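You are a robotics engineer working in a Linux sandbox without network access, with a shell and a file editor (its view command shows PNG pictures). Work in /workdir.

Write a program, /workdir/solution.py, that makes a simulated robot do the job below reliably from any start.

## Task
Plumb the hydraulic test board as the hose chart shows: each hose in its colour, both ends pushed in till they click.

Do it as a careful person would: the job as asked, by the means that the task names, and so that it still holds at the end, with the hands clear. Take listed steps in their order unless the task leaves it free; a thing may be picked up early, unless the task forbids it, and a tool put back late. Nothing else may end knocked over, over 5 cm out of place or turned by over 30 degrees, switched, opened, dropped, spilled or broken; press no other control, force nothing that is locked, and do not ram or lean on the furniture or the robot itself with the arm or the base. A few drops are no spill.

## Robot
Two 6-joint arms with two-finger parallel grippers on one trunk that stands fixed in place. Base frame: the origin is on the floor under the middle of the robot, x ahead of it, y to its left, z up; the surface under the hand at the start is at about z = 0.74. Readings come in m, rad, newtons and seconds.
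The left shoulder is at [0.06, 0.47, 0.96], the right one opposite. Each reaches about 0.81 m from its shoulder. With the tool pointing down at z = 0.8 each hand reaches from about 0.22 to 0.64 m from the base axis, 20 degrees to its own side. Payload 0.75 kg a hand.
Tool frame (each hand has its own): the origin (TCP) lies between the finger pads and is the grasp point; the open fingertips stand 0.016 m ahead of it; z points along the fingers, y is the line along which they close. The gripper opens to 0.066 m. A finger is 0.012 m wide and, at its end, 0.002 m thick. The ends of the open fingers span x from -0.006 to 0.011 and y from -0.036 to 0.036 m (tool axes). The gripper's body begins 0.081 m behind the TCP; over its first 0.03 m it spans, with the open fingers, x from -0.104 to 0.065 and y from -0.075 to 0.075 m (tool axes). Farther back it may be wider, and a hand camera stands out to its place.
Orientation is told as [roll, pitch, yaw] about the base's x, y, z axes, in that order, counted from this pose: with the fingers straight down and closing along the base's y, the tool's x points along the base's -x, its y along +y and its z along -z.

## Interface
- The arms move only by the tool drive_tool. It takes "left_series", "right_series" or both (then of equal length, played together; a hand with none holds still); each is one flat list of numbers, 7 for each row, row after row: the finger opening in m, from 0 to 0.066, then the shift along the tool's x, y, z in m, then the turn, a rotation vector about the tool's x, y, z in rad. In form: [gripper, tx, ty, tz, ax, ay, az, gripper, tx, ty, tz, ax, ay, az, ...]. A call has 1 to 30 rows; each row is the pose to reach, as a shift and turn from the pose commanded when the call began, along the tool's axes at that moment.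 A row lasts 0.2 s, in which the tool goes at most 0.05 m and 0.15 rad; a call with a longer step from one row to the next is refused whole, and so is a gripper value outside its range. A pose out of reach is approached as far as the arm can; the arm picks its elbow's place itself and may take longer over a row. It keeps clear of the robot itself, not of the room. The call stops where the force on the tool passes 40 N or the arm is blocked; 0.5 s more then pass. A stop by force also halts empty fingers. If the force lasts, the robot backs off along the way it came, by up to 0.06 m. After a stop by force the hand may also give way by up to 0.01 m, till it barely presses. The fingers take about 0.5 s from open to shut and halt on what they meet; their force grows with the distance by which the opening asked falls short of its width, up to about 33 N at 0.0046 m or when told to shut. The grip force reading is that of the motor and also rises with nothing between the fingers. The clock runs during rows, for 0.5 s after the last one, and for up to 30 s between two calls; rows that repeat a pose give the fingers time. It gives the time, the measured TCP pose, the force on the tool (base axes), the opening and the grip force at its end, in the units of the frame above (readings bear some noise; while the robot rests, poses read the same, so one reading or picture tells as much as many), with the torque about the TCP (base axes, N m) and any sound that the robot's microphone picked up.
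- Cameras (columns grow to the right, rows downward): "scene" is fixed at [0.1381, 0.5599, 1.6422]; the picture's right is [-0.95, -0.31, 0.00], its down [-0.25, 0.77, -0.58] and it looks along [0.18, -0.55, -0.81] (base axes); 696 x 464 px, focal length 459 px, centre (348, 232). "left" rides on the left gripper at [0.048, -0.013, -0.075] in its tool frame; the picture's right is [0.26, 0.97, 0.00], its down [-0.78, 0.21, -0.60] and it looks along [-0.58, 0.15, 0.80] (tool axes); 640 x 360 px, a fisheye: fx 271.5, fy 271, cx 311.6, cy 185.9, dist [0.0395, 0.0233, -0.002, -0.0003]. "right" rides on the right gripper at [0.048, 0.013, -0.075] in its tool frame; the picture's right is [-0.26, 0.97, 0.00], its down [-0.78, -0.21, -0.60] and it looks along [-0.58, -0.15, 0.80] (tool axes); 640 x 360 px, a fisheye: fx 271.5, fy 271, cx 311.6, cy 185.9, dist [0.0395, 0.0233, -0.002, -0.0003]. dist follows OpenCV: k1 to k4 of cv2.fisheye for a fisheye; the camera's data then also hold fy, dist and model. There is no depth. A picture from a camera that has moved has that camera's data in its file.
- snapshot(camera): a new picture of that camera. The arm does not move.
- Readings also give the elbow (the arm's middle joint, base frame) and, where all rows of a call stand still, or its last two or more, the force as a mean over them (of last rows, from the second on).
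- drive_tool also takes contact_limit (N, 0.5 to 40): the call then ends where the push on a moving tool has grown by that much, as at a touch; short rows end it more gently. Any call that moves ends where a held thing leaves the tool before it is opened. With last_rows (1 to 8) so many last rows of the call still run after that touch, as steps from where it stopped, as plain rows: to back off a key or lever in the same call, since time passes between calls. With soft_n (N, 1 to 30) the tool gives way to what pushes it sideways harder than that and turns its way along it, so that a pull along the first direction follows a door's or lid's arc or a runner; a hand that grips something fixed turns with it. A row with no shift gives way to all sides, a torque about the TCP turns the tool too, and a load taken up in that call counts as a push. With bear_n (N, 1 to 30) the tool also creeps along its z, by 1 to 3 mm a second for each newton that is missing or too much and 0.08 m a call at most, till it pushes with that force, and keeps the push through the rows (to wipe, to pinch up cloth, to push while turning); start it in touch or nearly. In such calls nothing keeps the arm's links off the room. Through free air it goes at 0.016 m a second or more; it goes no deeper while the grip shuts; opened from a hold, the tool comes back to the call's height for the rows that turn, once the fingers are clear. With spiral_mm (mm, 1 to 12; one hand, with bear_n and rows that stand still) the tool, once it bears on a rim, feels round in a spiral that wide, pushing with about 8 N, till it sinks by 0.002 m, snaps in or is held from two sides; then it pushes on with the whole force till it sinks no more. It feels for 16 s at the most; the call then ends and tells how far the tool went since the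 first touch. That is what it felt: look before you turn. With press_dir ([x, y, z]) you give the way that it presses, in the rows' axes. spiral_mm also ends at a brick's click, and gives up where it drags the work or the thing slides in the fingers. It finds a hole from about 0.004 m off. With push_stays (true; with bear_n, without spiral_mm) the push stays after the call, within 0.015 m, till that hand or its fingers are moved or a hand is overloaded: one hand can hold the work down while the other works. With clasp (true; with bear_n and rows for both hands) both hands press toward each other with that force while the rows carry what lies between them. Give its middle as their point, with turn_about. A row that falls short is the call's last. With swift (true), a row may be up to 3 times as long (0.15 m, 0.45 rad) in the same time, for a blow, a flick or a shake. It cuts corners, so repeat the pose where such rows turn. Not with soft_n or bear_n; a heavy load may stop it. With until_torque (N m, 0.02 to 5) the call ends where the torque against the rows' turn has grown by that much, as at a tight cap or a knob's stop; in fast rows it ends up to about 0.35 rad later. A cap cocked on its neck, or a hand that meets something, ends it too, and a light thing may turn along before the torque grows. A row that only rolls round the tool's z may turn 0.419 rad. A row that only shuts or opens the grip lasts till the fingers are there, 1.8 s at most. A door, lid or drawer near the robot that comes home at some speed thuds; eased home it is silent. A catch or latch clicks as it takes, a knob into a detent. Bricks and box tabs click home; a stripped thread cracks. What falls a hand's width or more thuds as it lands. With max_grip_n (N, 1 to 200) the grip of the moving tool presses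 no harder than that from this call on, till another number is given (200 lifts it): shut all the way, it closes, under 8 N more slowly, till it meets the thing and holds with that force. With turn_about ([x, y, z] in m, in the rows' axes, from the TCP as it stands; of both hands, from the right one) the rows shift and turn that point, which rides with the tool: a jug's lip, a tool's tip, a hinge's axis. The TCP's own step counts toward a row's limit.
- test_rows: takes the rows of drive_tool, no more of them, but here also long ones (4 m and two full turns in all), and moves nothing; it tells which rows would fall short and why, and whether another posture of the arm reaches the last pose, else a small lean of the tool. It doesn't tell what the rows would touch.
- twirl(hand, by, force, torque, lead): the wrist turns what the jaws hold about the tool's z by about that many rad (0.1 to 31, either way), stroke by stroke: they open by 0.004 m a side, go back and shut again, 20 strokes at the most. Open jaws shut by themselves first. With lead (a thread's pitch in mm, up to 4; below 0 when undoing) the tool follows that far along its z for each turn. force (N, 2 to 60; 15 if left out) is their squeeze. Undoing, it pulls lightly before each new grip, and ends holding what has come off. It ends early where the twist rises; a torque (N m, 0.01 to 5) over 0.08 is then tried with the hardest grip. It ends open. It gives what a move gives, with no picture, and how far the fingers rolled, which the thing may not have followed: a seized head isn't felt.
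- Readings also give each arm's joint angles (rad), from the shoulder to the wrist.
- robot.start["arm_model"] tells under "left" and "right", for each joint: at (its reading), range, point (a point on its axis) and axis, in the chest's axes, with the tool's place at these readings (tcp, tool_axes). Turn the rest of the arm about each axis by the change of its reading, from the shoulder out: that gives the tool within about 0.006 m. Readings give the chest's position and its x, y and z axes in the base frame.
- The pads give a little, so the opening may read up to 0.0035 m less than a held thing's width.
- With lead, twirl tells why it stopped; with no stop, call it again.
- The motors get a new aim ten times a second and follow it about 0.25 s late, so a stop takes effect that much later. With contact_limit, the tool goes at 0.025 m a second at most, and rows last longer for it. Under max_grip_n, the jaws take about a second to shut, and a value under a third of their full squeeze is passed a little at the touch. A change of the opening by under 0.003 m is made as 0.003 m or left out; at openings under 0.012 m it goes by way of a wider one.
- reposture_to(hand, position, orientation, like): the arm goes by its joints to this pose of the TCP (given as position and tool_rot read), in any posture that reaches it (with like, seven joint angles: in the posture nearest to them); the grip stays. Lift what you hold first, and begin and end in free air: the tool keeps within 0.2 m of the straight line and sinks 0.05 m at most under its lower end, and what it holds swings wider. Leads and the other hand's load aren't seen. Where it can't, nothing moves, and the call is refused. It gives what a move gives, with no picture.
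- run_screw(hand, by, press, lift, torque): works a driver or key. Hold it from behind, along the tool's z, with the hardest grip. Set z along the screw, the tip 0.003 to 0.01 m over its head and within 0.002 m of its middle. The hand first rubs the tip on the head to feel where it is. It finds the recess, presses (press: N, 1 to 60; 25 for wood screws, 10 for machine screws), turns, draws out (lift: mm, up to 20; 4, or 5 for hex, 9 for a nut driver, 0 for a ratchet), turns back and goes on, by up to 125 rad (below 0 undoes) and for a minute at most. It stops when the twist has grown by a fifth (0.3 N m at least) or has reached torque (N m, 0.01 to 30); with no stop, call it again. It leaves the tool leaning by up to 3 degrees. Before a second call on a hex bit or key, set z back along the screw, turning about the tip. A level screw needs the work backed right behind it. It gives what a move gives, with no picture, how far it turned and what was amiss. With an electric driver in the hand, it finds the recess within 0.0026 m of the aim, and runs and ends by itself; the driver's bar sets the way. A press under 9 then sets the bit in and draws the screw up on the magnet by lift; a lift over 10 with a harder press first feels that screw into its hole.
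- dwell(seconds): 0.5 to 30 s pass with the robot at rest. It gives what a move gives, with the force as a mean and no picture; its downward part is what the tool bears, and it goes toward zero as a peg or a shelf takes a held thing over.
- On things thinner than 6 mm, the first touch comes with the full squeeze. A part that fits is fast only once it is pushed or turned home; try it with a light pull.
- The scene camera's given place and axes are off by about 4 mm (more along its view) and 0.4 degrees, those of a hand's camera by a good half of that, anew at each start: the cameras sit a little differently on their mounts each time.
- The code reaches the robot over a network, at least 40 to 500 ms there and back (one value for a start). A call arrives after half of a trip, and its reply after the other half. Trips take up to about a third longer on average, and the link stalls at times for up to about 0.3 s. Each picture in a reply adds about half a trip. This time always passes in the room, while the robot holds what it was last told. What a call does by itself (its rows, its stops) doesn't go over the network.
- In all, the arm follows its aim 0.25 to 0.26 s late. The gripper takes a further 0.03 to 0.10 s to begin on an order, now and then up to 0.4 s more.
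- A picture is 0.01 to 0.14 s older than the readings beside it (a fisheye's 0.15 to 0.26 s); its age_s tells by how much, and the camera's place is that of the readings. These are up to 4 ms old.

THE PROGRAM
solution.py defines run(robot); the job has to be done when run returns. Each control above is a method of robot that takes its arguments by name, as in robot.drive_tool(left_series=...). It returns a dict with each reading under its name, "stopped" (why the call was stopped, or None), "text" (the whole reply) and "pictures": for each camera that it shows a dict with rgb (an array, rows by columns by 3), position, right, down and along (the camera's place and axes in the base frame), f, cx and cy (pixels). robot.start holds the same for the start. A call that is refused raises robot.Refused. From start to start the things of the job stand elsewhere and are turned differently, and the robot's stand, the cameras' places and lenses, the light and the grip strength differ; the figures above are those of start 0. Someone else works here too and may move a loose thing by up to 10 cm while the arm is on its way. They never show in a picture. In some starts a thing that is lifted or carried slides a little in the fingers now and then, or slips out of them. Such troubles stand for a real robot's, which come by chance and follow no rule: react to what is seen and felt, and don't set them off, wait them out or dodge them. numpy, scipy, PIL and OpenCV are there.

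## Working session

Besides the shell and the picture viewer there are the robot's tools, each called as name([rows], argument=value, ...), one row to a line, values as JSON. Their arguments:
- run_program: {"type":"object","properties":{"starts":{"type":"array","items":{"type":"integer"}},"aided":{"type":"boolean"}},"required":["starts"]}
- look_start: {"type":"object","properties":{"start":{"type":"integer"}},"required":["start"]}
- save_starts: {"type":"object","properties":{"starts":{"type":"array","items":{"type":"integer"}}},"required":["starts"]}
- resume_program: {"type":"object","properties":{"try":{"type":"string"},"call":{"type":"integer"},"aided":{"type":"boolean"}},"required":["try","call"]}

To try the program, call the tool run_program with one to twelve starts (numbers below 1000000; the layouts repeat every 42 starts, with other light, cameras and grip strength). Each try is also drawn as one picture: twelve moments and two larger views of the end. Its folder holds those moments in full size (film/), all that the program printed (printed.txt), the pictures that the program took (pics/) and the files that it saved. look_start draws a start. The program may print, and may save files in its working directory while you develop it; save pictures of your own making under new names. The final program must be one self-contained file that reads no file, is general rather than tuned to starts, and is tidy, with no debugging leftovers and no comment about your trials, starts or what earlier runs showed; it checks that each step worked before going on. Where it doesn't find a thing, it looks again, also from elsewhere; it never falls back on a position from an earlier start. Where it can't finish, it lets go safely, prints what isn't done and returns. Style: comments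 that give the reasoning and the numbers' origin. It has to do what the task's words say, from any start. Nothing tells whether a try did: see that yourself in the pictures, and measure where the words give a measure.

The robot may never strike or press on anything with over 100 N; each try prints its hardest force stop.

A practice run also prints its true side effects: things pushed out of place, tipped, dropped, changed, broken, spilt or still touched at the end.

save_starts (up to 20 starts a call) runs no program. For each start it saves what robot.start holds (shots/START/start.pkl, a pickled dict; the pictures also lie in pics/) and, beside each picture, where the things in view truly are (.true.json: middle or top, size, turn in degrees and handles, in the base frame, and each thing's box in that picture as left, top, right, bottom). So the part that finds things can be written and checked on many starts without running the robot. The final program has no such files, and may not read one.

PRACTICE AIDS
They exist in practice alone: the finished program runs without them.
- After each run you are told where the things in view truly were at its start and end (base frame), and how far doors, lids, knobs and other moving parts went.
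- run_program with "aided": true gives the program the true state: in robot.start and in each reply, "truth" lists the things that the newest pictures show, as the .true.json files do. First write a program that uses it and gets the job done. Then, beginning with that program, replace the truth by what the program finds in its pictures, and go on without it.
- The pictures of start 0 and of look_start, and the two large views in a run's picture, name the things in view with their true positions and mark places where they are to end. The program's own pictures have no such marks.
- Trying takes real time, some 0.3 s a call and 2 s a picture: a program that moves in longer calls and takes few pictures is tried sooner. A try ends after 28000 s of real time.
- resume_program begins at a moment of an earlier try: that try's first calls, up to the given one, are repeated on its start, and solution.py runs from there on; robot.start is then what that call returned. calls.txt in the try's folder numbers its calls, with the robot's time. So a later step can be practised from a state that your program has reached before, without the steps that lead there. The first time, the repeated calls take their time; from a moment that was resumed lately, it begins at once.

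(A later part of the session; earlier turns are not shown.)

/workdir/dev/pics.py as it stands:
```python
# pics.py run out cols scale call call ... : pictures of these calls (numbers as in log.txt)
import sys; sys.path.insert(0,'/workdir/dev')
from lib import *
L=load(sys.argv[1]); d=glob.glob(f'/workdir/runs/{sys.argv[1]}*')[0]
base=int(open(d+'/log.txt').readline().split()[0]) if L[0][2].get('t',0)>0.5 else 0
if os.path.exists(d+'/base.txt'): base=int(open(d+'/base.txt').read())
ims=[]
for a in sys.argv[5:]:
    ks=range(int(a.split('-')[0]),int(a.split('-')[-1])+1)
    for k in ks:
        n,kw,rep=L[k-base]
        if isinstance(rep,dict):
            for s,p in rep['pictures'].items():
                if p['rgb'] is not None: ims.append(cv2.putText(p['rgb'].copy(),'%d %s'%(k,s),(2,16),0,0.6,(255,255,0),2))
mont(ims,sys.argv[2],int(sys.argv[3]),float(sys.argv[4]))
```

View /workdir/v/a.png

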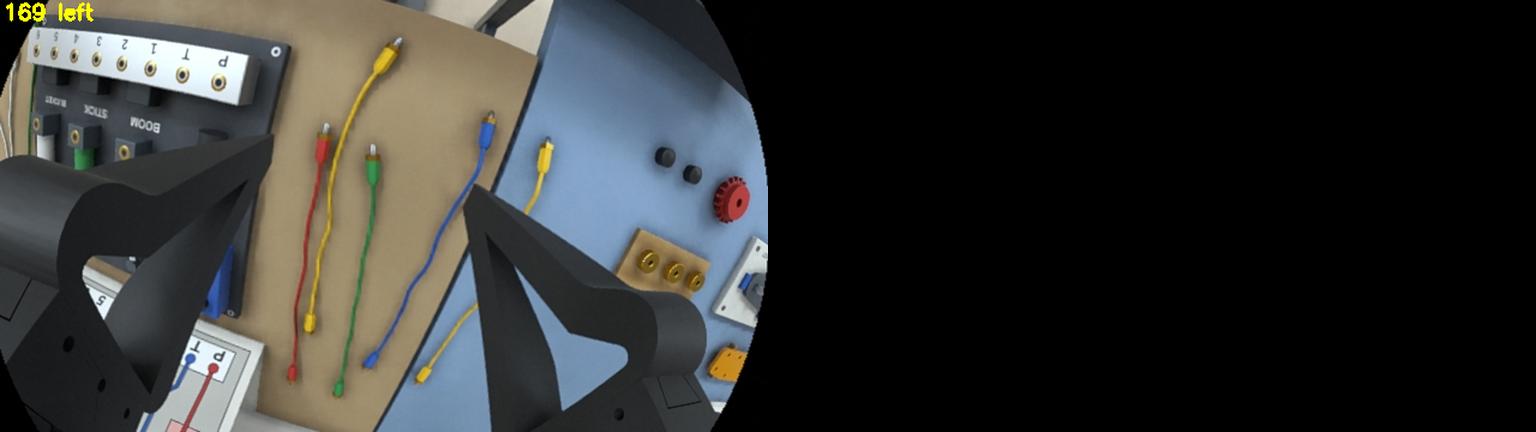

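View /workdir/v/b.png

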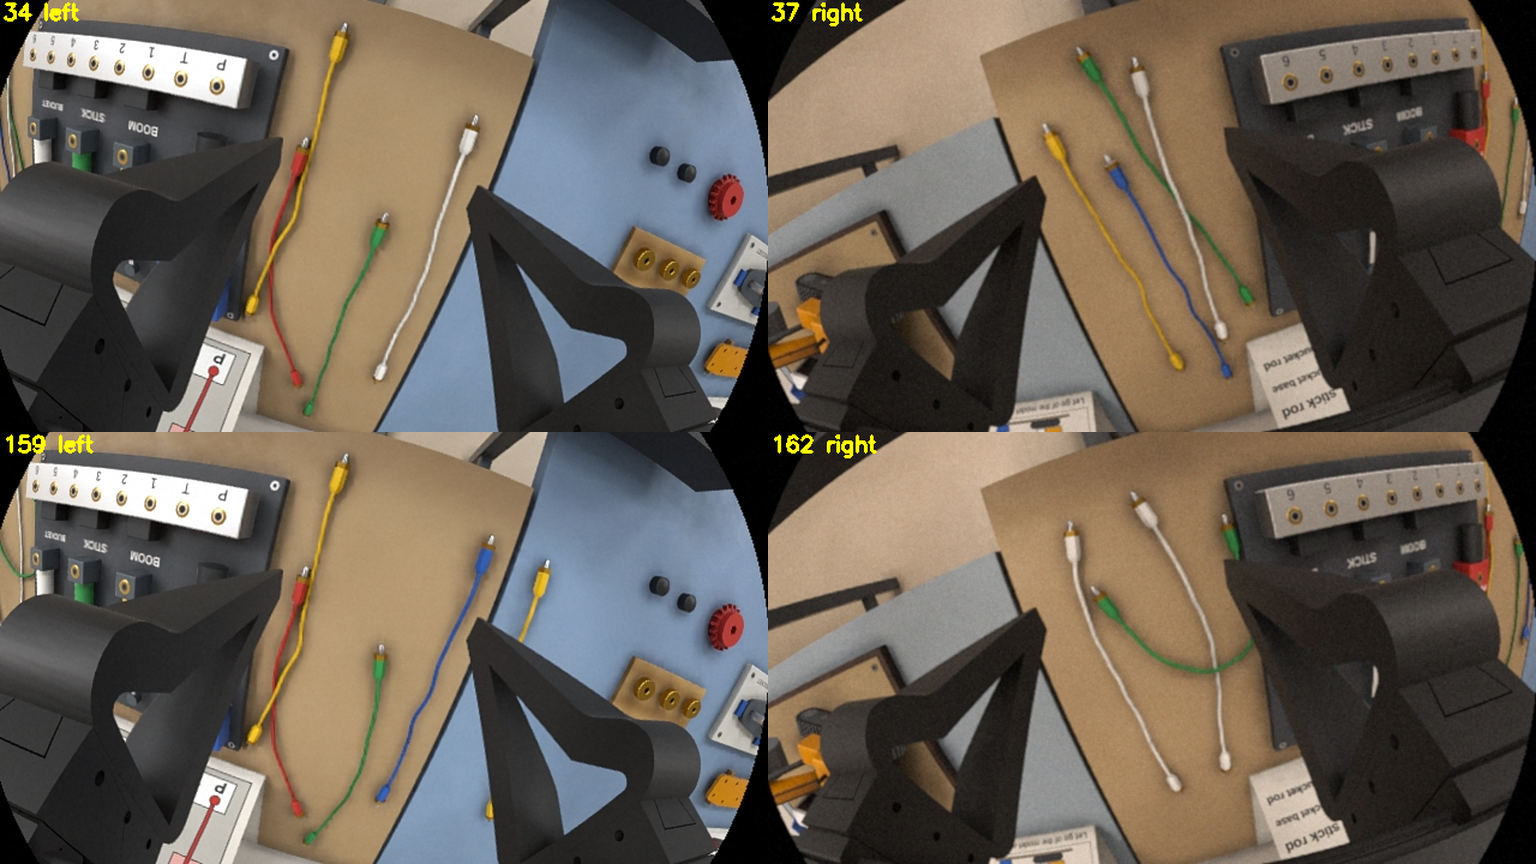

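```bash
cd /workdir; awk '$1>=163 && $1<=365' runs/041_start47/log.txt | grep -vE 'tap|rings|ck$|pull' | cut -c1-200 | head -75; cd dev; python3 pics.py 041_start47 /workdir/v/a.png 4 0.6 160-200 241-256 286-292
```

```text
163 362s  near ends green ['mid [0.3738 0.3923 0.7464] az 174 dip 1 s 0.74']
167 369s   close look mid [0.3739 0.3927 0.7457] az 174 dip 0 s 0.79 [true [-0.9 -0.7  0.3] dip 0]
169 372s   above mid [0.3739 0.3926 0.7456] az 174 dip 0 s 0.81 now 0.81 firm [52. 24.  0.  0.  0.] 0.0240 [-0.21  0.78  1.61 -0.06  1.41 -0.07]
174 379s   picked mid [0.3739 0.3926 0.7456] az 174 dip 0 s 0.82 [true [-0.9 -0.6  0.4] dip 0] miss [-1.4  1.7  0.2] theta 52.0 back 20.3 n 0.5 y -0.6 w 0.0121
175 381s   landing [0.337 0.251 0.746]
176 384s   dangle mid [0.2129 0.2952 0.9704] az 174 dip 20 s 1.00 [-0.69 -0.18  2.08 -0.17  1.51 -0.55]
176 384s   port 3 az -85 [-0.86  0.54  2.12  1.03 -0.57 -0.53]
181 394s   hold: slide 0.0 score 0.47 w 0.0121 [true [-1.4  1.7 -0.9] dip 90]
184 403s HEARD snap
184 403s   push   tip -0.2 -0.4 -9.4 [ 2.6 -4.2 25.4]
187 406s == plug green stick base anchor 3
191 416s  loose end? ['mid [0.3357 0.2087 0.7572] az 108 dip 7 s 0.73[true [-0.7  1.3  0.8] dip 0]', 'mid [ 0.2506 -0.1488  0.7474] az 178 dip -11 s 0.56[true [ 49.4 194.8  41.6] dip 86]']
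195 427s   close look mid [0.3355 0.2097 0.7564] az 107 dip -0 s 0.70 [true [-0.5  0.3  1.6] dip 0]
197 435s  loose end? ['mid [0.3354 0.2093 0.7556] az 107 dip 1 s 0.71[true [-0.4  0.7  2.4] dip 0]', 'mid [ 0.2498 -0.1534  0.7462] az -171 dip -6 s 0.64[true [ 50.2 199.4  42.8] dip 86]']
201 446s   close look mid [0.3358 0.2096 0.7571] az 107 dip -1 s 0.72 [true [-0.8  0.4  0.9] dip 0]
204 455s  loose end? ['mid [ 0.5194 -0.1378  0.7541] az 170 dip -16 s 0.46[true [-271.4  -15.2   -8.1] dip 0]', 'mid [0.3858 0.0317 0.7953] az -112 dip 44 s 0.37[true [-85.8  14.3  -6.3] dip 86]', 'mi
206 460s  loose end? ['mid [0.3333 0.2115 0.754 ] az 103 dip -7 s 0.52[true [ 1.7 -1.5  4. ] dip 0]', 'mid [0.4423 0.0275 0.7938] az -18 dip 18 s 0.45[true [-142.3   18.5   -4.8] dip 86]']
208 466s  loose end? ['mid [ 0.2511 -0.1551  0.7454] az -163 dip 3 s 0.67[true [ 48.9 201.1  43.6] dip 86]', 'mid [0.3393 0.2114 0.7586] az 104 dip -16 s 0.57[true [-4.3 -1.4 -0.6] dip 0]']
210 473s  loose end? ['mid [0.4009 0.0193 0.7889] az -174 dip 13 s 0.43[true [-100.9   26.7    0.1] dip 86]', 'mid [0.4431 0.0145 0.7893] az 16 dip 17 s 0.41[true [-143.1   31.5   -0.3] dip 86]', 'mid
212 476s  loose end? ['mid [ 0.25   -0.1534  0.7456] az -168 dip 4 s 0.73[true [ 50.  199.4  43.4] dip 86]', 'mid [0.3361 0.2128 0.756 ] az 120 dip -15 s 0.61[true [-1.1 -2.8  2. ] dip 0]', 'mid [ 0.5
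214 483s  loose end? ['mid [0.3356 0.2082 0.7551] az 106 dip 8 s 0.70[true [-0.6  1.8  2.9] dip 0]', 'mid [ 0.2505 -0.1506  0.7469] az -174 dip -9 s 0.56[true [ 49.5 196.6  42.1] dip 86]']
216 485s  loose end? ['mid [0.3353 0.2097 0.7542] az 106 dip -1 s 0.72[true [-0.3  0.3  3.8] dip 0]', 'mid [ 0.2497 -0.1547  0.7451] az -165 dip -3 s 0.65[true [ 50.3 200.7  43.9] dip 86]']
218 489s  loose end? ['mid [ 0.5192 -0.1391  0.7528] az -81 dip 33 s 0.43[true [-271.2  -13.9   -6.8] dip 0]', 'mid [0.3851 0.0319 0.796 ] az -113 dip 44 s 0.39[true [-85.1  14.1  -7. ] dip 86]', 'mid
220 494s  loose end? ['mid [ 0.529  -0.121   0.7678] az -1 dip -3 s 0.68[true [-229.   167.    21.2] dip 86]', 'mid [0.3338 0.2113 0.7551] az 102 dip -9 s 0.52[true [ 1.2 -1.3  2.9] dip 0]', 'mid [0.4
222 500s  loose end? ['mid [ 0.2507 -0.156   0.7452] az -166 dip -1 s 0.69[true [ 49.3 202.   43.8] dip 86]', 'mid [0.3417 0.2129 0.7571] az 103 dip -17 s 0.55[true [-6.7 -2.9  0.9] dip 0]', 'mid [0.3
224 507s  loose end? ['mid [0.4006 0.0195 0.7877] az -174 dip 13 s 0.43[true [-100.6   26.5    1.3] dip 86]', 'mid [0.443  0.0147 0.7902] az 15 dip 16 s 0.40[true [-143.    31.3   -1.2] dip 86]', 'mid
226 510s  loose end? ['mid [ 0.25   -0.1535  0.7474] az -167 dip -3 s 0.78[true [ 50.  199.5  41.6] dip 86]', 'mid [0.3364 0.2127 0.7557] az 119 dip -15 s 0.57[true [-1.4 -2.7  2.3] dip 0]', 'mid [0.4
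233 525s HEARD pop
237 534s   dangle mid [0.4987 0.3578 0.9694] az -180 dip 64 s 1.00 [-0.33  0.06  1.82  0.2   0.82 -0.44]
241 542s   laid mid [0.2701 0.3535 0.7461] az -180 dip -0 s 1.00 [-0.33  0.6   2.03 -0.22  1.16 -0.18]
241 542s == plug green 3 anchor None
243 545s  near ends green ['mid [0.4667 0.3934 0.745 ] az 0 dip -3 s 0.61', 'mid [0.2539 0.3421 0.7466] az -16 dip 2 s 0.60']
252 566s   close look mid [0.4662 0.3936 0.745 ] az 1 dip -2 s 0.80 [true [-0.2 -0.6  1. ] dip 0]
252 566s   crowded 0
252 566s   crowded 0
254 569s   above mid [0.4663 0.3936 0.7451] az 1 dip -3 s 0.79 now 0.73 LOOSE [90. 24.  0.  1.  0.] 0.0240 [-0.2   0.54  1.9   0.01  0.66 -0.22]
257 574s   picked mid [0.4663 0.3933 0.745 ] az 0 dip -3 s 0.79 [true [-0.3 -0.3  1. ] dip 0] miss [ 1.7 -0.5  1.1] theta -89.6 back 25.3 n -1.1 y -1.0 w 0.0107
260 584s   dangle mid [0.5078 0.3558 0.9672] az -179 dip 45 s 1.00 [-0.37 -0.    2.05  0.66  0.43  2.26]
264 592s   laid mid [0.2901 0.3535 0.7461] az -180 dip -0 s 1.00 [-0.46  0.29  2.43 -0.01  0.43  2.68]
264 592s == plug green 3 anchor None
268 602s   close look mid [0.3055 0.3512 0.7469] az -128 dip -0 s 0.77 [true [-0.5 -0.2  0.1] dip 0]
270 606s   above mid [0.3055 0.3512 0.7468] az -127 dip -1 s 0.78 now 0.80 firm [52. 24.  0.  0.  2.] 0.0240 [-0.04  0.55  2.17 -0.66  0.96 -0.42]
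273 611s   picked mid [0.3055 0.3512 0.7468] az -128 dip -1 s 0.82 [true [-0.5 -0.2  0.2] dip 0] miss [-1.6 -0.2 -0.2] theta 52.6 back 24.8 n 1.7 y 1.2 w 0.0109
274 612s   landing [0.337 0.251 0.746]
275 616s   dangle mid [0.2623 0.1821 0.9678] az -128 dip 20 s 1.00 [-0.76 -0.01  1.89 -0.32  1.24 -1.58]
275 616s   port 3 az -85 [-0.86  0.53  2.12  1.03 -0.58 -0.53]
280 625s   hold: slide -0.5 score 0.51 w 0.0108 [true [-1.8  1.3  0.2] dip 89]
283 634s HEARD snap
283 634s   push   tip 2.3 0.3 -8.9 [-7.1 12.6 30.9]
286 637s == plug green stick base anchor 3
290 647s  loose end? ['mid [ 0.2505 -0.1505  0.7464] az -174 dip -10 s 0.56[true [ 49.5 195.5  42.6] dip 88]', 'mid [0.329  0.2043 0.7581] az -60 dip 26 s 0.49[true [0.  0.7 1.9] dip 8]']
292 650s  loose end? ['mid [0.3294 0.2049 0.7544] az -60 dip 11 s 0.67[true [-0.4  0.1  5.6] dip 8]', 'mid [ 0.2495 -0.1538  0.7457] az -169 dip -6 s 0.65[true [ 50.5 198.8  43.3] dip 88]']
297 666s   close look mid [0.3296 0.205  0.7607] az -58 dip 6 s 0.51 [true [-0.6  0.  -0.7] dip 8]
299 672s  loose end? ['mid [0.4254 0.0026 0.7536] az -169 dip 4 s 0.40[true [-125.4   42.4   35.4] dip 88]']
301 677s  loose end? ['mid [ 0.5308 -0.1252  0.7635] az 2 dip -5 s 0.68[true [-230.8  170.2   25.5] dip 88]', 'mid [0.3264 0.2071 0.7575] az -65 dip 25 s 0.43[true [ 2.6 -2.1  2.5] dip 8]']
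303 683s  loose end? ['mid [ 0.2508 -0.1558  0.7448] az -165 dip -0 s 0.68[true [-2.8  2.8  1.2] dip 0]', 'mid [0.3598 0.2193 0.7625] az 38 dip 32 s 0.30[true [-30.8 -14.3  -2.5] dip 8]']
305 690s  loose end? ['mid [0.4022 0.018  0.7949] az -177 dip 14 s 0.43[true [-102.2   27.    -5.9] dip 88]', 'mid [0.4428 0.0145 0.7927] az 16 dip 18 s 0.42[true [-142.8   30.5   -3.7] dip 88]']
307 693s  loose end? ['mid [ 0.2506 -0.1522  0.7522] az -167 dip -6 s 0.72[true [ 49.4 197.2  36.8] dip 88]', 'mid [0.3286 0.1985 0.7645] az 39 dip 50 s 0.54[true [ 0.4  6.5 -4.5] dip 8]', 'mid [0.327
312 708s   close look mid [0.3299 0.2046 0.7604] az -59 dip 8 s 0.55 [true [-0.9  0.4 -0.4] dip 8]
314 715s   above mid [0.3298 0.2046 0.7601] az -60 dip 7 s 0.43 now 0.20 firm [ 70.  24. -60.   0.   0.] 0.0240 [-0.31  0.79  1.83 -0.97  1.29 -2.03]
317 724s  loose end? ['mid [0.3346 0.2021 0.7542] az -57 dip 2 s 0.53[true [-0.6  1.9  4.8] dip 2]']
319 727s  loose end? ['mid [ 0.2499 -0.1528  0.7463] az -170 dip -7 s 0.62[true [ 50.1 197.8  42.7] dip 88]', 'mid [0.3344 0.2042 0.7539] az -60 dip 10 s 0.62[true [-0.4 -0.2  5.1] dip 2]']
321 730s  loose end? ['mid [0.3862 0.0316 0.7957] az -114 dip 43 s 0.37[true [-86.2  13.4  -6.7] dip 88]', 'mid [0.4271 0.0279 0.788 ] az -4 dip 12 s 0.36[true [-127.1   17.1    1. ] dip 88]']
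323 736s  loose end? ['mid [ 0.531  -0.1245  0.7647] az 3 dip -8 s 0.69[true [-231.   169.5   24.3] dip 88]', 'mid [0.4423 0.0236 0.7871] az -10 dip 10 s 0.47[true [-142.3   21.4    1.9] dip 88]']
325 742s  loose end? ['mid [ 0.2507 -0.1554  0.7456] az -165 dip -1 s 0.70[true [-2.7  2.4  0.4] dip 0]', 'mid [0.3396 0.2062 0.7594] az -71 dip 16 s 0.50[true [-5.6 -2.2 -0.4] dip 2]']
327 749s  loose end? ['mid [0.4012 0.0194 0.7889] az -174 dip 12 s 0.43[true [-101.2   25.6    0.1] dip 88]', 'mid [0.4427 0.0191 0.7902] az -4 dip 19 s 0.39[true [-142.7   25.9   -1.2] dip 88]']
329 752s  loose end? ['mid [ 0.25   -0.1534  0.7461] az -167 dip 2 s 0.76[true [ 50.  198.4  42.9] dip 88]', 'mid [0.3345 0.2112 0.7546] az -52 dip 8 s 0.55[true [-0.5 -7.2  4.4] dip 2]']
335 773s   close look mid [0.3344 0.2039 0.7594] az -59 dip 4 s 0.55 [true [-0.4  0.1 -0.4] dip 2]
337 779s   above mid [0.3344 0.2039 0.7594] az -60 dip 3 s 0.49 now 0.35 firm [ 70.  24. -30.   0.   0.] 0.0240 [-0.45  0.53  2.05 -0.88  0.8  -1.97]
342 787s   picked mid [0.3343 0.2039 0.7595] az -60 dip 3 s 0.42 [true [-1.3  0.1 -0.5] dip 0] miss [-4.4 -0.7 -2.5] theta 69.4 back 22.5 n -2.5 y -1.0 w 0.0107
343 788s   port stick base az -95 [-0.63  0.83  1.73  1.31 -0.98 -0.6 ]
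348 802s   hold: slide -0.5 score 0.43 w 0.0107 [true [-1.2  0.2 -0.4] dip 87]
351 810s HEARD snap
351 810s   push   tip 0.3 -0.0 -10.2 [-4.3  5.3 27.7]
354 814s == inspect left
```

View /workdir/v/a.png

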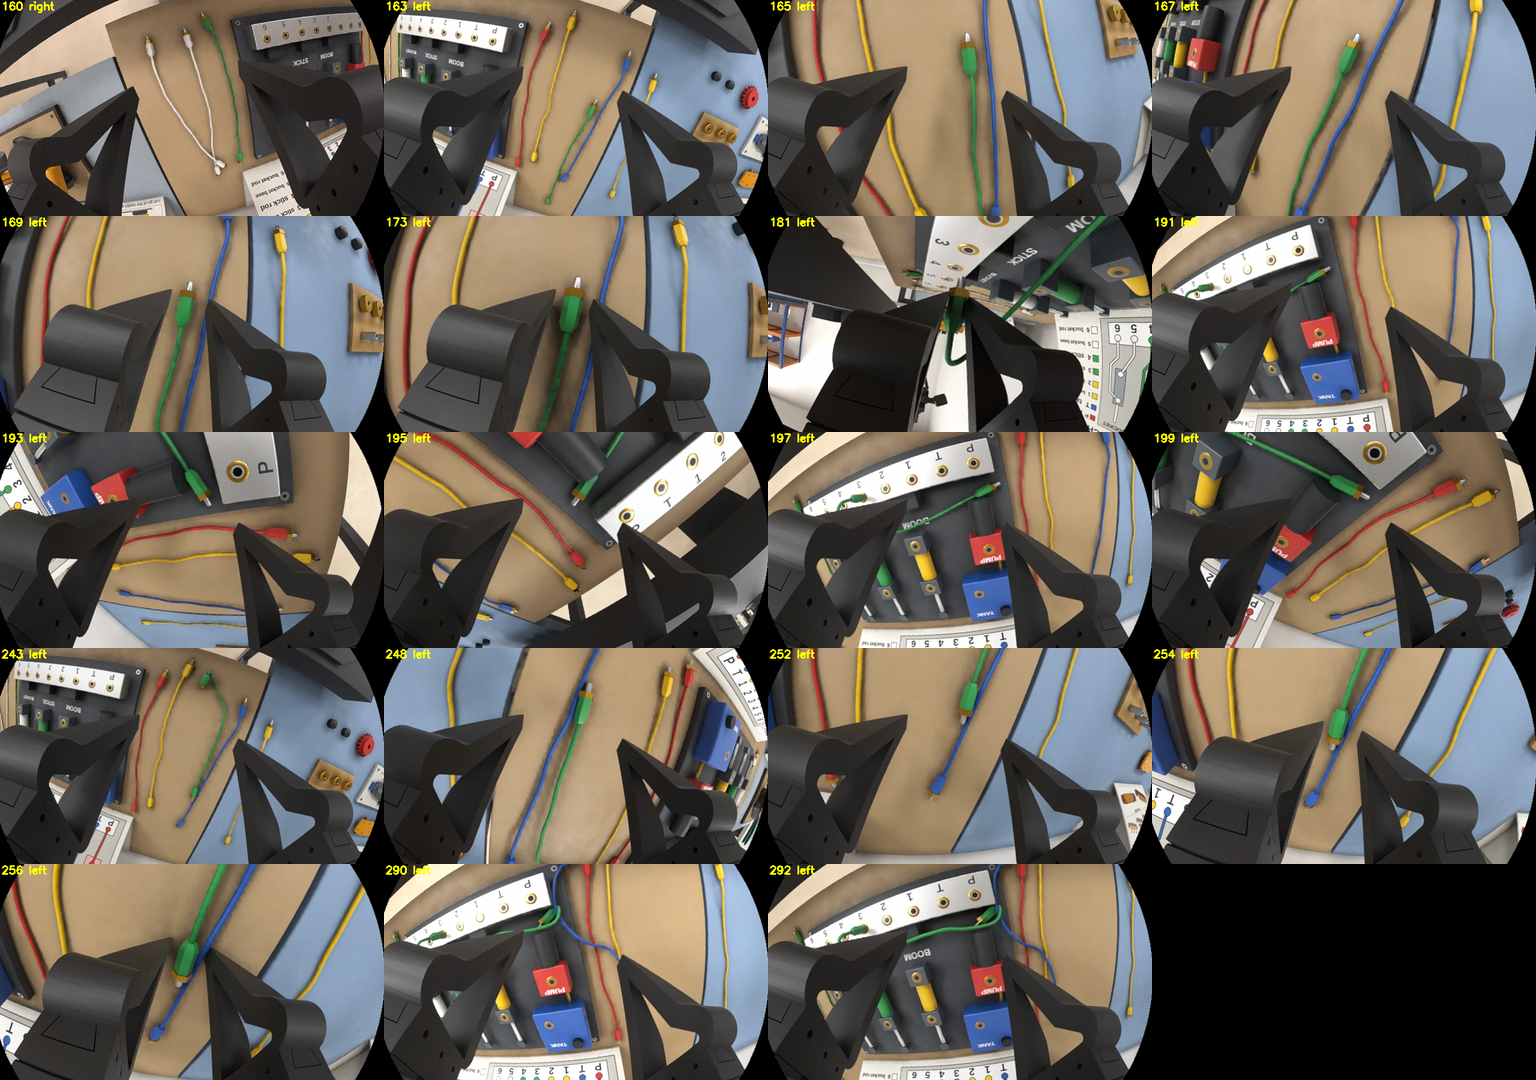

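```bash
cd /workdir; wc -l src/*; cat src/10_geometry.py src/20_board.py
```

```text
   134 src/10_geometry.py
    45 src/20_board.py
   211 src/30_view.py
   166 src/40_plugs.py
   240 src/50_arm.py
    56 src/55_calibration.py
   172 src/60_room.py
   603 src/70_hand.py
   289 src/80_job.py
  1916 total
import copy
import itertools

import cv2
import numpy as np
from scipy.spatial.transform import Rotation
from scipy.special import erf

UP = np.array([0.0, 0.0, 1.0])
DOWN = -UP
DEG = np.pi / 180


def unit(v):
    v = np.asarray(v, float)
    return v / (np.linalg.norm(v, axis=-1, keepdims=True) + 1e-12)


def norm(v):
    return np.linalg.norm(v, axis=-1)


def dot(a, b):
    return np.sum(a * b, axis=-1)


def turn(vector):
    """Rotation matrix of a rotation vector."""
    return cv2.Rodrigues(np.asarray(vector, float))[0]


def turn_vector(matrix):
    return Rotation.from_matrix(matrix).as_rotvec()


def about(axis, angle):
    """Rotation matrices about x (0), y (1) or z (2), for one angle or an array of them."""
    angle = np.asarray(angle, float)
    m = np.zeros(angle.shape + (3, 3))
    i, j = (axis + 1) % 3, (axis + 2) % 3
    m[..., axis, axis] = 1
    m[..., i, i] = m[..., j, j] = np.cos(angle)
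    m[..., j, i] = np.sin(angle)
    m[..., i, j] = -m[..., j, i]
    return m


def heading(angle):
    angle = np.asarray(angle, float)
    return np.stack([np.cos(angle), np.sin(angle), 0 * angle], -1)


def azimuth(v):
    return np.arctan2(v[..., 1], v[..., 0])


def leaning(direction, lean):
    """Tool axes that point `lean` off the vertical toward azimuth `direction`, camera side low."""
    return about(2, direction) @ about(1, -lean) @ TOOL_DOWN


def robust_fit(residuals, x, rounds=4, scale=1.5):
    """Gauss-Newton with Cauchy weights; residuals come in units of their own scatter."""
    x = np.array(x, float)
    for _ in range(rounds):
        r = residuals(x)
        jac = np.stack([(residuals(x + 1e-6 * e) - r) / 1e-6 for e in np.eye(len(x))], 1)
        step = np.linalg.lstsq(jac, -r, rcond=None)[0] if np.median(np.abs(r)) > 3 * scale else 0 * x
        for _ in range(4):
            w = 1 / (1 + ((r + jac @ step) / scale) ** 2)
            step = -np.linalg.solve(jac.T @ (jac * w[:, None]) + 1e-6 * np.eye(len(x)), jac.T @ (w * r))
        x += step
    return x


# ------------------------------------------------------------------ arm kinematics
# Link sizes and joint ranges are those of robot.start["arm_model"].  The wrist's three axes
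# meet in a point, so the inverse is in closed form.  Joints here: yaw, shoulder, elbow,
# forearm roll, wrist pitch, tool roll, counted in the right arm's sense for both arms.

TOOL_DOWN = np.diag([-1.0, 1.0, -1.0])
TOOL_IN_WRIST = np.array([[0.0, 0, 1], [0, 1, 0], [-1, 0, 0]])
UPPER_ARM, UPPER_ARM_KINK = np.hypot(0.06, 0.3), np.arctan2(0.06, 0.3)
FOREARM, HAND = 0.3, 0.1997
JOINT_MIN = np.array([-3.054, -1.815, 0.035, -3.054, -1.833, -3.054])
JOINT_MAX = np.array([3.054, 1.222, 3.107, 3.054, 2.199, 3.054])


def spare_range(q):
    """How far each joint is from its limits.  The elbow is straight at UPPER_ARM_KINK, and the
    arm is hard to steer near there."""
    return np.minimum(q - JOINT_MIN - [0, 0, UPPER_ARM_KINK + 0.15, 0, 0, 0], JOINT_MAX - q)


def chain(shoulder, q):
    """Elbow, wrist, TCP and tool axes for joint angles q (..., 6)."""
    q = np.asarray(q, float)
    yaw = about(2, q[..., 0])
    elbow = shoulder + UPPER_ARM * (yaw @ about(1, q[..., 1] + UPPER_ARM_KINK))[..., 2]
    fore = yaw @ about(1, q[..., 1] + q[..., 2] - np.pi / 2)
    wrist = elbow + FOREARM * fore[..., 0]
    axes = fore @ about(0, q[..., 3]) @ about(1, q[..., 4]) @ about(0, q[..., 5]) @ TOOL_IN_WRIST
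    return elbow, wrist, wrist + HAND * axes[..., 2], axes


def inverse(shoulder, position, axes):
    """Both wrist postures (..., 2, 6) for a tool pose, elbow up; NaN where it is out of reach."""
    w = position - HAND * axes[..., 2] - shoulder
    out, far = np.hypot(w[..., 0], w[..., 1]), norm(w)
    with np.errstate(invalid="ignore"):
        upper = np.arctan2(out, w[..., 2]) - np.arccos(
            (UPPER_ARM ** 2 + far ** 2 - FOREARM ** 2) / (2 * UPPER_ARM * far))
    fore = np.arctan2(out - UPPER_ARM * np.sin(upper), w[..., 2] - UPPER_ARM * np.cos(upper))
    yaw, lift = azimuth(w), upper - UPPER_ARM_KINK
    m = np.swapaxes(about(2, yaw) @ about(1, fore - np.pi / 2), -1, -2) @ axes @ TOOL_IN_WRIST.T
    pitch = np.arccos(np.clip(m[..., 0, 0], -1, 1))
    return np.stack([np.stack([yaw, lift, fore - lift, np.arctan2(s * m[..., 1, 0], -s * m[..., 2, 0]),
                               s * pitch, np.arctan2(s * m[..., 0, 1], s * m[..., 0, 2])], -1)
                     for s in (1, -1)], -2)


def nearest_posture(shoulder, position, axes, like):
    """The posture for one pose that continues from `like` (angles may run past +-pi)."""
    both = like + (inverse(shoulder, position, axes) - like + np.pi) % (2 * np.pi) - np.pi
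    return both[np.argmin(np.nan_to_num(np.abs(both - like).sum(-1), nan=99))]


def jacobian(shoulder, q):
    """TCP velocity (rows 0-2) and spin (rows 3-5) for unit speed of each joint."""
    elbow, wrist, tcp, axes = chain(shoulder, q)
    yaw = about(2, q[0])
    rolled = yaw @ about(1, q[1] + q[2] - np.pi / 2) @ about(0, q[3])
    hinges = np.array([UP, yaw[:, 1], yaw[:, 1], rolled[:, 0], rolled[:, 1], axes[:, 2]])
    return np.r_[np.cross(hinges, tcp - np.array([shoulder, shoulder, elbow, wrist, wrist, wrist])).T, hinges.T]


# ------------------------------------------------------------------ the job
# Board frame: origin under the middle of the manifold's row of ports, x away from the robot,
# y along the row, z as in the base frame.  The sizes are the board's own, measured from
# calibrated hand-camera pictures; where the board stands is found anew in each run.

TABLE_Z, PLATE_Z, PORT_Z = 0.74, 0.748, 0.78
TABLE_SIDE = 0.385                          # at this y the next tables adjoin, equally high
PORTS = {name: (0.0, 0.038 * (3.5 - i)) for i, name in enumerate("PT123456")}
PORTS.update({"pump": (0.110, 0.130), "tank": (0.180, 0.105),
              "boom base": (0.085, 0.035), "boom rod": (0.155, 0.035),
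              "stick base": (0.085, -0.045), "stick rod": (0.155, -0.045),
              "bucket base": (0.085, -0.125), "bucket rod": (0.155, -0.125)})
PORT_NAMES = list(PORTS)
PORT_POINTS = np.array([(*xy, PORT_Z) for xy in PORTS.values()])
RING_INNER, RING_OUTER = 0.0045, 0.0075     # the brass ring round each port

# The hose chart, from left to right.
CHART = [("red", "P", "pump"), ("blue", "T", "tank"),
         ("yellow", "1", "boom base"), ("yellow", "2", "boom rod"),
         ("green", "3", "stick base"), ("green", "4", "stick rod"),
         ("white", "5", "bucket base"), ("white", "6", "bucket rod")]

# A plug, by distance back from its tip: steel nipple, brass hexagon collar, coloured
# hexagon body, taper.  The hexagons' radii are to their corners.
NIPPLE_END, COLLAR_END, BODY_END, PLUG_LENGTH = 0.009, 0.014, 0.0305, 0.036
NIPPLE_R, COLLAR_R, BODY_R, HOSE_R = 0.0025, 0.007, 0.0063, 0.002
HOSE_LENGTH = 0.257                         # between the two plugs


class Board:
    def __init__(self):
        self.place = np.array([0.34, 0.0, 0.0])     # x, y, yaw; a first guess of where to look

    def to_base(self, points, place=None):
        x, y, yaw = self.place if place is None else place
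        return np.asarray(points, float) @ about(2, yaw).T + [x, y, 0]

    def from_base(self, points):
        x, y, yaw = self.place
        return (np.asarray(points, float) - [x, y, 0]) @ about(2, yaw)

    def port(self, name):
        return self.to_base((*PORTS[name], PORT_Z))
```

```bash
cd /workdir; cat src/80_job.py
```

```text
# ------------------------------------------------------------------ the order of work
# Each hand starts in the middle of the board and works outward, so it never has to reach
# through a finished hose.  Neither reaches the far ports of the other, so hoses that lie on
# the wrong side are passed over first, while the manifold's top is still bare.

ROWS = {"left": CHART[4::-1], "right": CHART[5:]}

# Where to look when a hose isn't at its side's usual place (x, y outward in the board frame).
LOOKOUTS = [(0.06, 0.22), (0.06, 0.33), (0.02, 0.12), (0.2, 0.28), (0.15, 0.1), (0.03, -0.05), (0.0, 0.42), (-0.09, 0.2)]


class Job:
    def __init__(self, robot):
        self.robot, self.board = robot, Board()
        self.room = Room(self.board)
        self.hands = [Hand(Arm(robot, side), self.room) for side in ("left", "right")]

    # -------------------------------------------------------------- getting ready

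    def calibrate(self):
        arms = [hand.arm for hand in self.hands]
        calibration = Calibration(arms, self.board)
        for arm in arms:
            calibration.add(arm.view_of(self.robot.start["pictures"][arm.side]))
        for arm in arms[::-1]:
            if not arm.swing(arm.aims([arm.home])[0]):
                arm.move(arm.home)
        for hand in self.hands:
            arm, greys = hand.arm, []
            for higher in (0, 0.03, 0.06):
                for x, y, z, inward, lean, roll in CALIBRATION_POSES:
                    axes = leaning(-arm.outward * inward * DEG, lean * DEG) @ about(2, arm.outward * roll * DEG)
                    _, posture = self.room.best(arm, hand.spot(x, y, z + higher)[None], axes[None])
                    if posture is not None and arm.move(posture, rest=SETTLE):
                        view = arm.look()
                        if calibration.add(view):
                            greys += self.manifold_greys(view)
                if calibration.count(arm) >= 5:
                    break
            else:
                return False
            if greys:
                arm.gains = 1 / np.median(greys, 0)
            log(arm.side, (arm.errors * np.repeat([57.3, 57.3, 1000, 57.3, 1000], 3)).round(1), self.board.place, arm.gains.round(3))  # dev
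            hand.go_home()
        log(np.array([np.sqrt((m ** 2).mean()) for m in calibration.misses(np.r_[arms[0].errors, arms[1].errors, self.board.place])]).round(2))  # dev
        return True

    def manifold_greys(self, view):
        """The bare metal between the ports is grey, so its tint is the camera's."""
        points = self.board.to_base([(0, y, PORT_Z) for y in np.linspace(-0.114, 0.114, 7)])
        samples = view.read(view.rgb, view.project(points)).astype(float)[view.sees(points) > 0.9]
        return [rgb / rgb.mean() for rgb in samples if rgb.min() > 60 and rgb.max() < 240]

    # -------------------------------------------------------------- finding and taking

    def near_ends(self, hand, view, colour):
        """The plugs of this colour that lie toward the robot on a hand's side: the clear ones,
        innermost first, and then the doubtful ones."""
        def beside(points):
            x, y, _ = self.board.from_base(points).T
            return (y * hand.arm.outward > 0.18) & (x < 0.19)

        plugs = hand.plugs_in([view], colour, beside, flat=True) if view else []
        log(' near ends', colour, [show(p) for p in plugs])  # dev
        hand.resting[colour] = [p for p in plugs if p.score > FAIR_SCORE]
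        return sorted(hand.resting[colour], key=lambda p: (-min(p.score, GOOD_SCORE), abs(p.middle[1] - self.board.place[1])))

    def unplumbed(self, colour, rows):
        """How many of these hoses have this colour and are in no port yet."""
        return sum(row[0] == colour and not any(name in self.room.seated for name in row[1:]) for row in rows)

    def free_ends(self, hand, colour):
        """Ends of a hose that is in no port yet: from the usual view, then from farther afield.
        One that has strayed onto the board goes first, or it could pass for its twin's loose end."""
        near = self.near_ends(hand, hand.survey(), colour)
        if 0 < len(near) < self.unplumbed(colour, ROWS[hand.arm.side]):
            yield from self.ends_on_board(hand, colour)
        yield from near
        for x, y in LOOKOUTS:
            view = hand.view(hand.spot(x, y), DOWN, 0.22)
            plugs = hand.plugs_in([view], colour) if view else []
            log(' lookout', x, y, [show(p) for p in plugs])  # dev
            yield from (p for p in plugs if p.score > FAIR_SCORE)

    def tethered_ends(self, hand, colour, anchor, expected):
        """The loose end of the hose in port `anchor`, as against those of other hoses of its colour.
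        They lie where they lay before, or too far off: a hose leaves each plug straight before it bends,
        and what is left of it has to span the rest.  Where that leaves two, neither is given."""
        port = self.board.port(anchor)
        top = port * [1, 1, 0] + (PLUG_TOP + 0.03) * UP
        others = [plug for side in self.hands for plug in side.resting.get(colour, ())]

        def belongs(plug):
            return norm(plug.at(PLUG_LENGTH + 0.03) - top) < HOSE_LENGTH - 0.03 and not any(
                norm(plug.middle - other.middle) < 0.03 and plug.axis @ other.axis > 0.8 for other in others)

        around_port = [port + 0.14 * heading(azimuth(expected - port) + a * DEG) for a in (0, 50, -50, 100, -100, 180)]
        for spot in [expected, *around_port]:
            view = hand.view(spot * [1, 1, 0] + 0.755 * UP, DOWN, 0.22, hand.arm.home)
            plugs = hand.plugs_in([view], colour, lambda p: norm(p - port) < HOSE_LENGTH + 0.03) if view else []
            log(' loose end?', [show(p) + tell(hand.arm, colour, p) for p in plugs])  # dev
            plugs = [p for p in plugs if p.score > FAIR_SCORE and belongs(p)]
            if self.unplumbed(colour, CHART) and sum(p.score > 0.6 for p in plugs) > 1:
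                log('AMBIGUOUS')  # dev
                return
            yield from sorted(plugs, key=lambda p: -p.score - 0.2 * p.axis @ level(p.middle - port))

    def fetch(self, hand, colour, firm_grips, search, known=None):
        """Take a plug.  A failed grasp may have moved things, so the search then starts afresh.
        No place is tried more than twice, and two searches that find nothing are enough."""
        tried, in_vain = [], 0
        for _ in range(7):
            for plug in itertools.chain([known] if known and not tried else [], search()):
                if sum(norm(plug.middle - place) < 0.015 for place in tried) < 2:
                    tried.append(plug.middle)
                    if hand.pick(colour, plug, firm_grips):
                        break
            else:
                in_vain += 1
            if hand.held or in_vain == 2:
                break
        return bool(hand.held)

    # -------------------------------------------------------------- passing over

    def give(self, colour, giver, taker):
        """Lay one end of a hose along the manifold, where both hands reach.  Gives that plug."""
        log('== give', colour, giver.arm.side)  # dev
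        laid = None
        if self.fetch(giver, colour, (), lambda: self.free_ends(giver, colour)):
            middles = taker.spot(-0.005, np.linspace(-0.1, 0.1, 11), PORT_Z)
            across = np.full(len(middles), self.board.place[2] + taker.arm.outward * np.pi / 2)
            laid = giver.lay(middles, across, 15 * np.abs(middles[:, 1] - 0.05 * taker.arm.outward))
            giver.set_down()
        giver.go_home()
        return laid

    def receive(self, colour, taker, laid):
        """Take that end, lift the hose clear of the board and lay it beyond the taker's own."""
        log('== receive', colour, taker.arm.side)  # dev
        taker.survey()
        taken = self.fetch(taker, colour, (), lambda: self.ends_on_board(taker, colour), laid)
        if taken:
            taker.park(0.42, heights=(1.0, 1.1))
            taker.set_down()
        taker.go_home()
        return taken

    def ends_on_board(self, hand, colour):
        for x, y in ((0, 0), (0, 0.1), (0, -0.1), (0.1, 0)):
            view = hand.view(hand.spot(x, y, 0.76), DOWN, 0.2)
            plugs = hand.plugs_in([view], colour, lambda p: np.abs(self.board.from_base(p)[:, 1]) < 0.18) if view else []
            log(' on board', x, y, [show(p) for p in plugs])  # dev
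            yield from (p for p in plugs if p.score > FAIR_SCORE)

    def passes(self):
        """The hoses that lie on the wrong side, as (colour, giver, taker).  The hands take turns,
        so that neither side of the table gets crowded."""
        ends, spare = {colour: [] for colour in COLOURS}, {}
        for hand in self.hands:
            view = hand.survey()
            for colour in COLOURS:
                # A straight hose shows the end that points at the robot.  A curled one may show its
                # other end as well, so such ends count less.
                ends[colour] += [(p.score - 0.12 * (p.axis[0] > 0), hand) for p in self.near_ends(hand, view, colour)]
            hand.go_home()
        for colour, hand in itertools.product(COLOURS, self.hands):
            # The chart tells how many hoses there are, so that many of the best fits are taken as real.
            real = sorted(ends[colour], key=lambda end: -end[0])[:sum(row[0] == colour for row in CHART)]
            spare[hand, colour] = sum(end[1] is hand for end in real) - sum(row[0] == colour for row in ROWS[hand.arm.side])
        ways = [], []
        for passes, (taker, giver) in zip(ways, (self.hands, self.hands[::-1])):
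            for colour in dict.fromkeys(row[0] for row in ROWS[taker.arm.side]):
                # A hose that the giver has no use for is worth a search even if it wasn't seen.
                unused = all(row[0] != colour for row in ROWS[giver.arm.side])
                count = (max if unused else min)(spare[giver, colour], -spare[taker, colour])
                passes += [(colour, giver, taker)] * count
        log('== passes', [(c, g.arm.side) for w in ways for c, g, _ in w])  # dev
        return [one for turn in itertools.zip_longest(*ways) for one in turn if one]

    def share_out(self):
        """Pass hoses over, and count again, till each side has the ones it needs."""
        for _ in range(3):
            passed = 0
            for colour, giver, taker in self.passes():
                passed += self.receive(colour, taker, self.give(colour, giver, taker))
                checkpoint(self)  # dev
            if not passed:
                break

    # -------------------------------------------------------------- plumbing

    def connect(self, hand, colour, *ports):
        """Plug in one hose, an end at a time.  An end that won't go in is laid down and taken afresh.
        If the second end can't be got at, the hose is lifted out by the first, for a new start."""
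        room, known = self.room, None
        for _ in range(8):
            name = next((name for name in ports if name not in room.seated), None)
            anchor = next((name for name in ports if name in room.seated), None)
            if name is None:
                break
            log('== plug', colour, name, 'anchor', anchor)  # dev
            landing = room.trailing[1] if room.trailing else hand.landing(anchor or name)
            search = (lambda: self.tethered_ends(hand, colour, anchor, landing)) if anchor else (
                lambda: self.free_ends(hand, colour))
            if not self.fetch(hand, colour, hand.firm_grips(name), search, known):
                room.trailing = None
                if not (anchor and hand.unplug(anchor)):
                    break
                hand.park(0.29, heights=(1.0, 1.1))
                hand.set_down()
                known = None
                continue
            if hand.firm and anchor:
                hand.plug_in(name, self.board.port(anchor), TETHERED)
            elif hand.firm:
                # Lifted clear and lowered again, the other end lands where it can be taken.  On the
                # way to the port it slides by about 3 cm toward the board and away from the plug.
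                landing, pointing = hand.landing(name), hand.carried().axis
                over = landing + 0.03 * (level(landing - self.board.port(name)) + level(pointing))
                log('  landing', landing.round(3))  # dev
                if hand.dangle(over, pointing) and hand.plug_in(name, landing, (0, 0)):
                    room.trailing = name, landing
            known = hand.put_aside(anchor)
            checkpoint(self)  # dev
        room.trailing = None

    def inspect(self, hand, heard=False):
        """Strike off the plugs that have come out again.  From above, a plug's collar passes for a
        ring by up to 0.73, and a bare ring mostly by over 0.8; so unless a plug was `heard` to
        come out, it takes a clear ring."""
        log('== inspect', hand.arm.side)  # dev
        for name in hand.empty_ports(0.76 if heard else 0.82):
            self.room.seated.pop(name, None)

    def missing(self, rows):
        return [row for row in rows if not all(name in self.room.seated for name in row[1:])]

    def plumb(self, hand):
        """Connect a hand's hoses, always the innermost that is missing, in two goes each at most."""
        goes = []
        while row := next((row for row in self.missing(ROWS[hand.arm.side]) if goes.count(row) < 2), None):
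            goes.append(row)
            pops = hand.arm.sounds.count("pop")
            self.connect(hand, *row)
            if hand.arm.sounds.count("pop") > pops:         # the sound of a plug that is pulled out
                self.inspect(hand, heard=True)
        hand.go_home()

    def work(self):
        if not self.calibrate():
            print("The board's ports could not be found.")
            return
        checkpoint(self)  # dev
        self.share_out()
        checkpoint(self)  # dev
        self.plumb_all()

    def plumb_all(self):
        for _ in range(2):
            for hand in self.hands:
                self.plumb(hand)
            for hand in self.hands:
                self.inspect(hand)
                hand.go_home()
            if not self.missing(CHART):
                break

    def finish(self):
        for hand in self.hands:
            hand.set_down()
            hand.go_home()
        for colour, one, other in self.missing(CHART):
            print(f"Not done: the {colour} hose from {one} to {other}.")
        if not self.missing(CHART):
            print("All hoses are in, and each end has clicked.")


def run(robot):
    job = Job(robot)
    for step in (job.work, job.finish):
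        try:
            step()
        except (robot.Refused, ValueError) as error:
            log(traceback.format_exc())  # dev
            print("Stopped early:", error)
```

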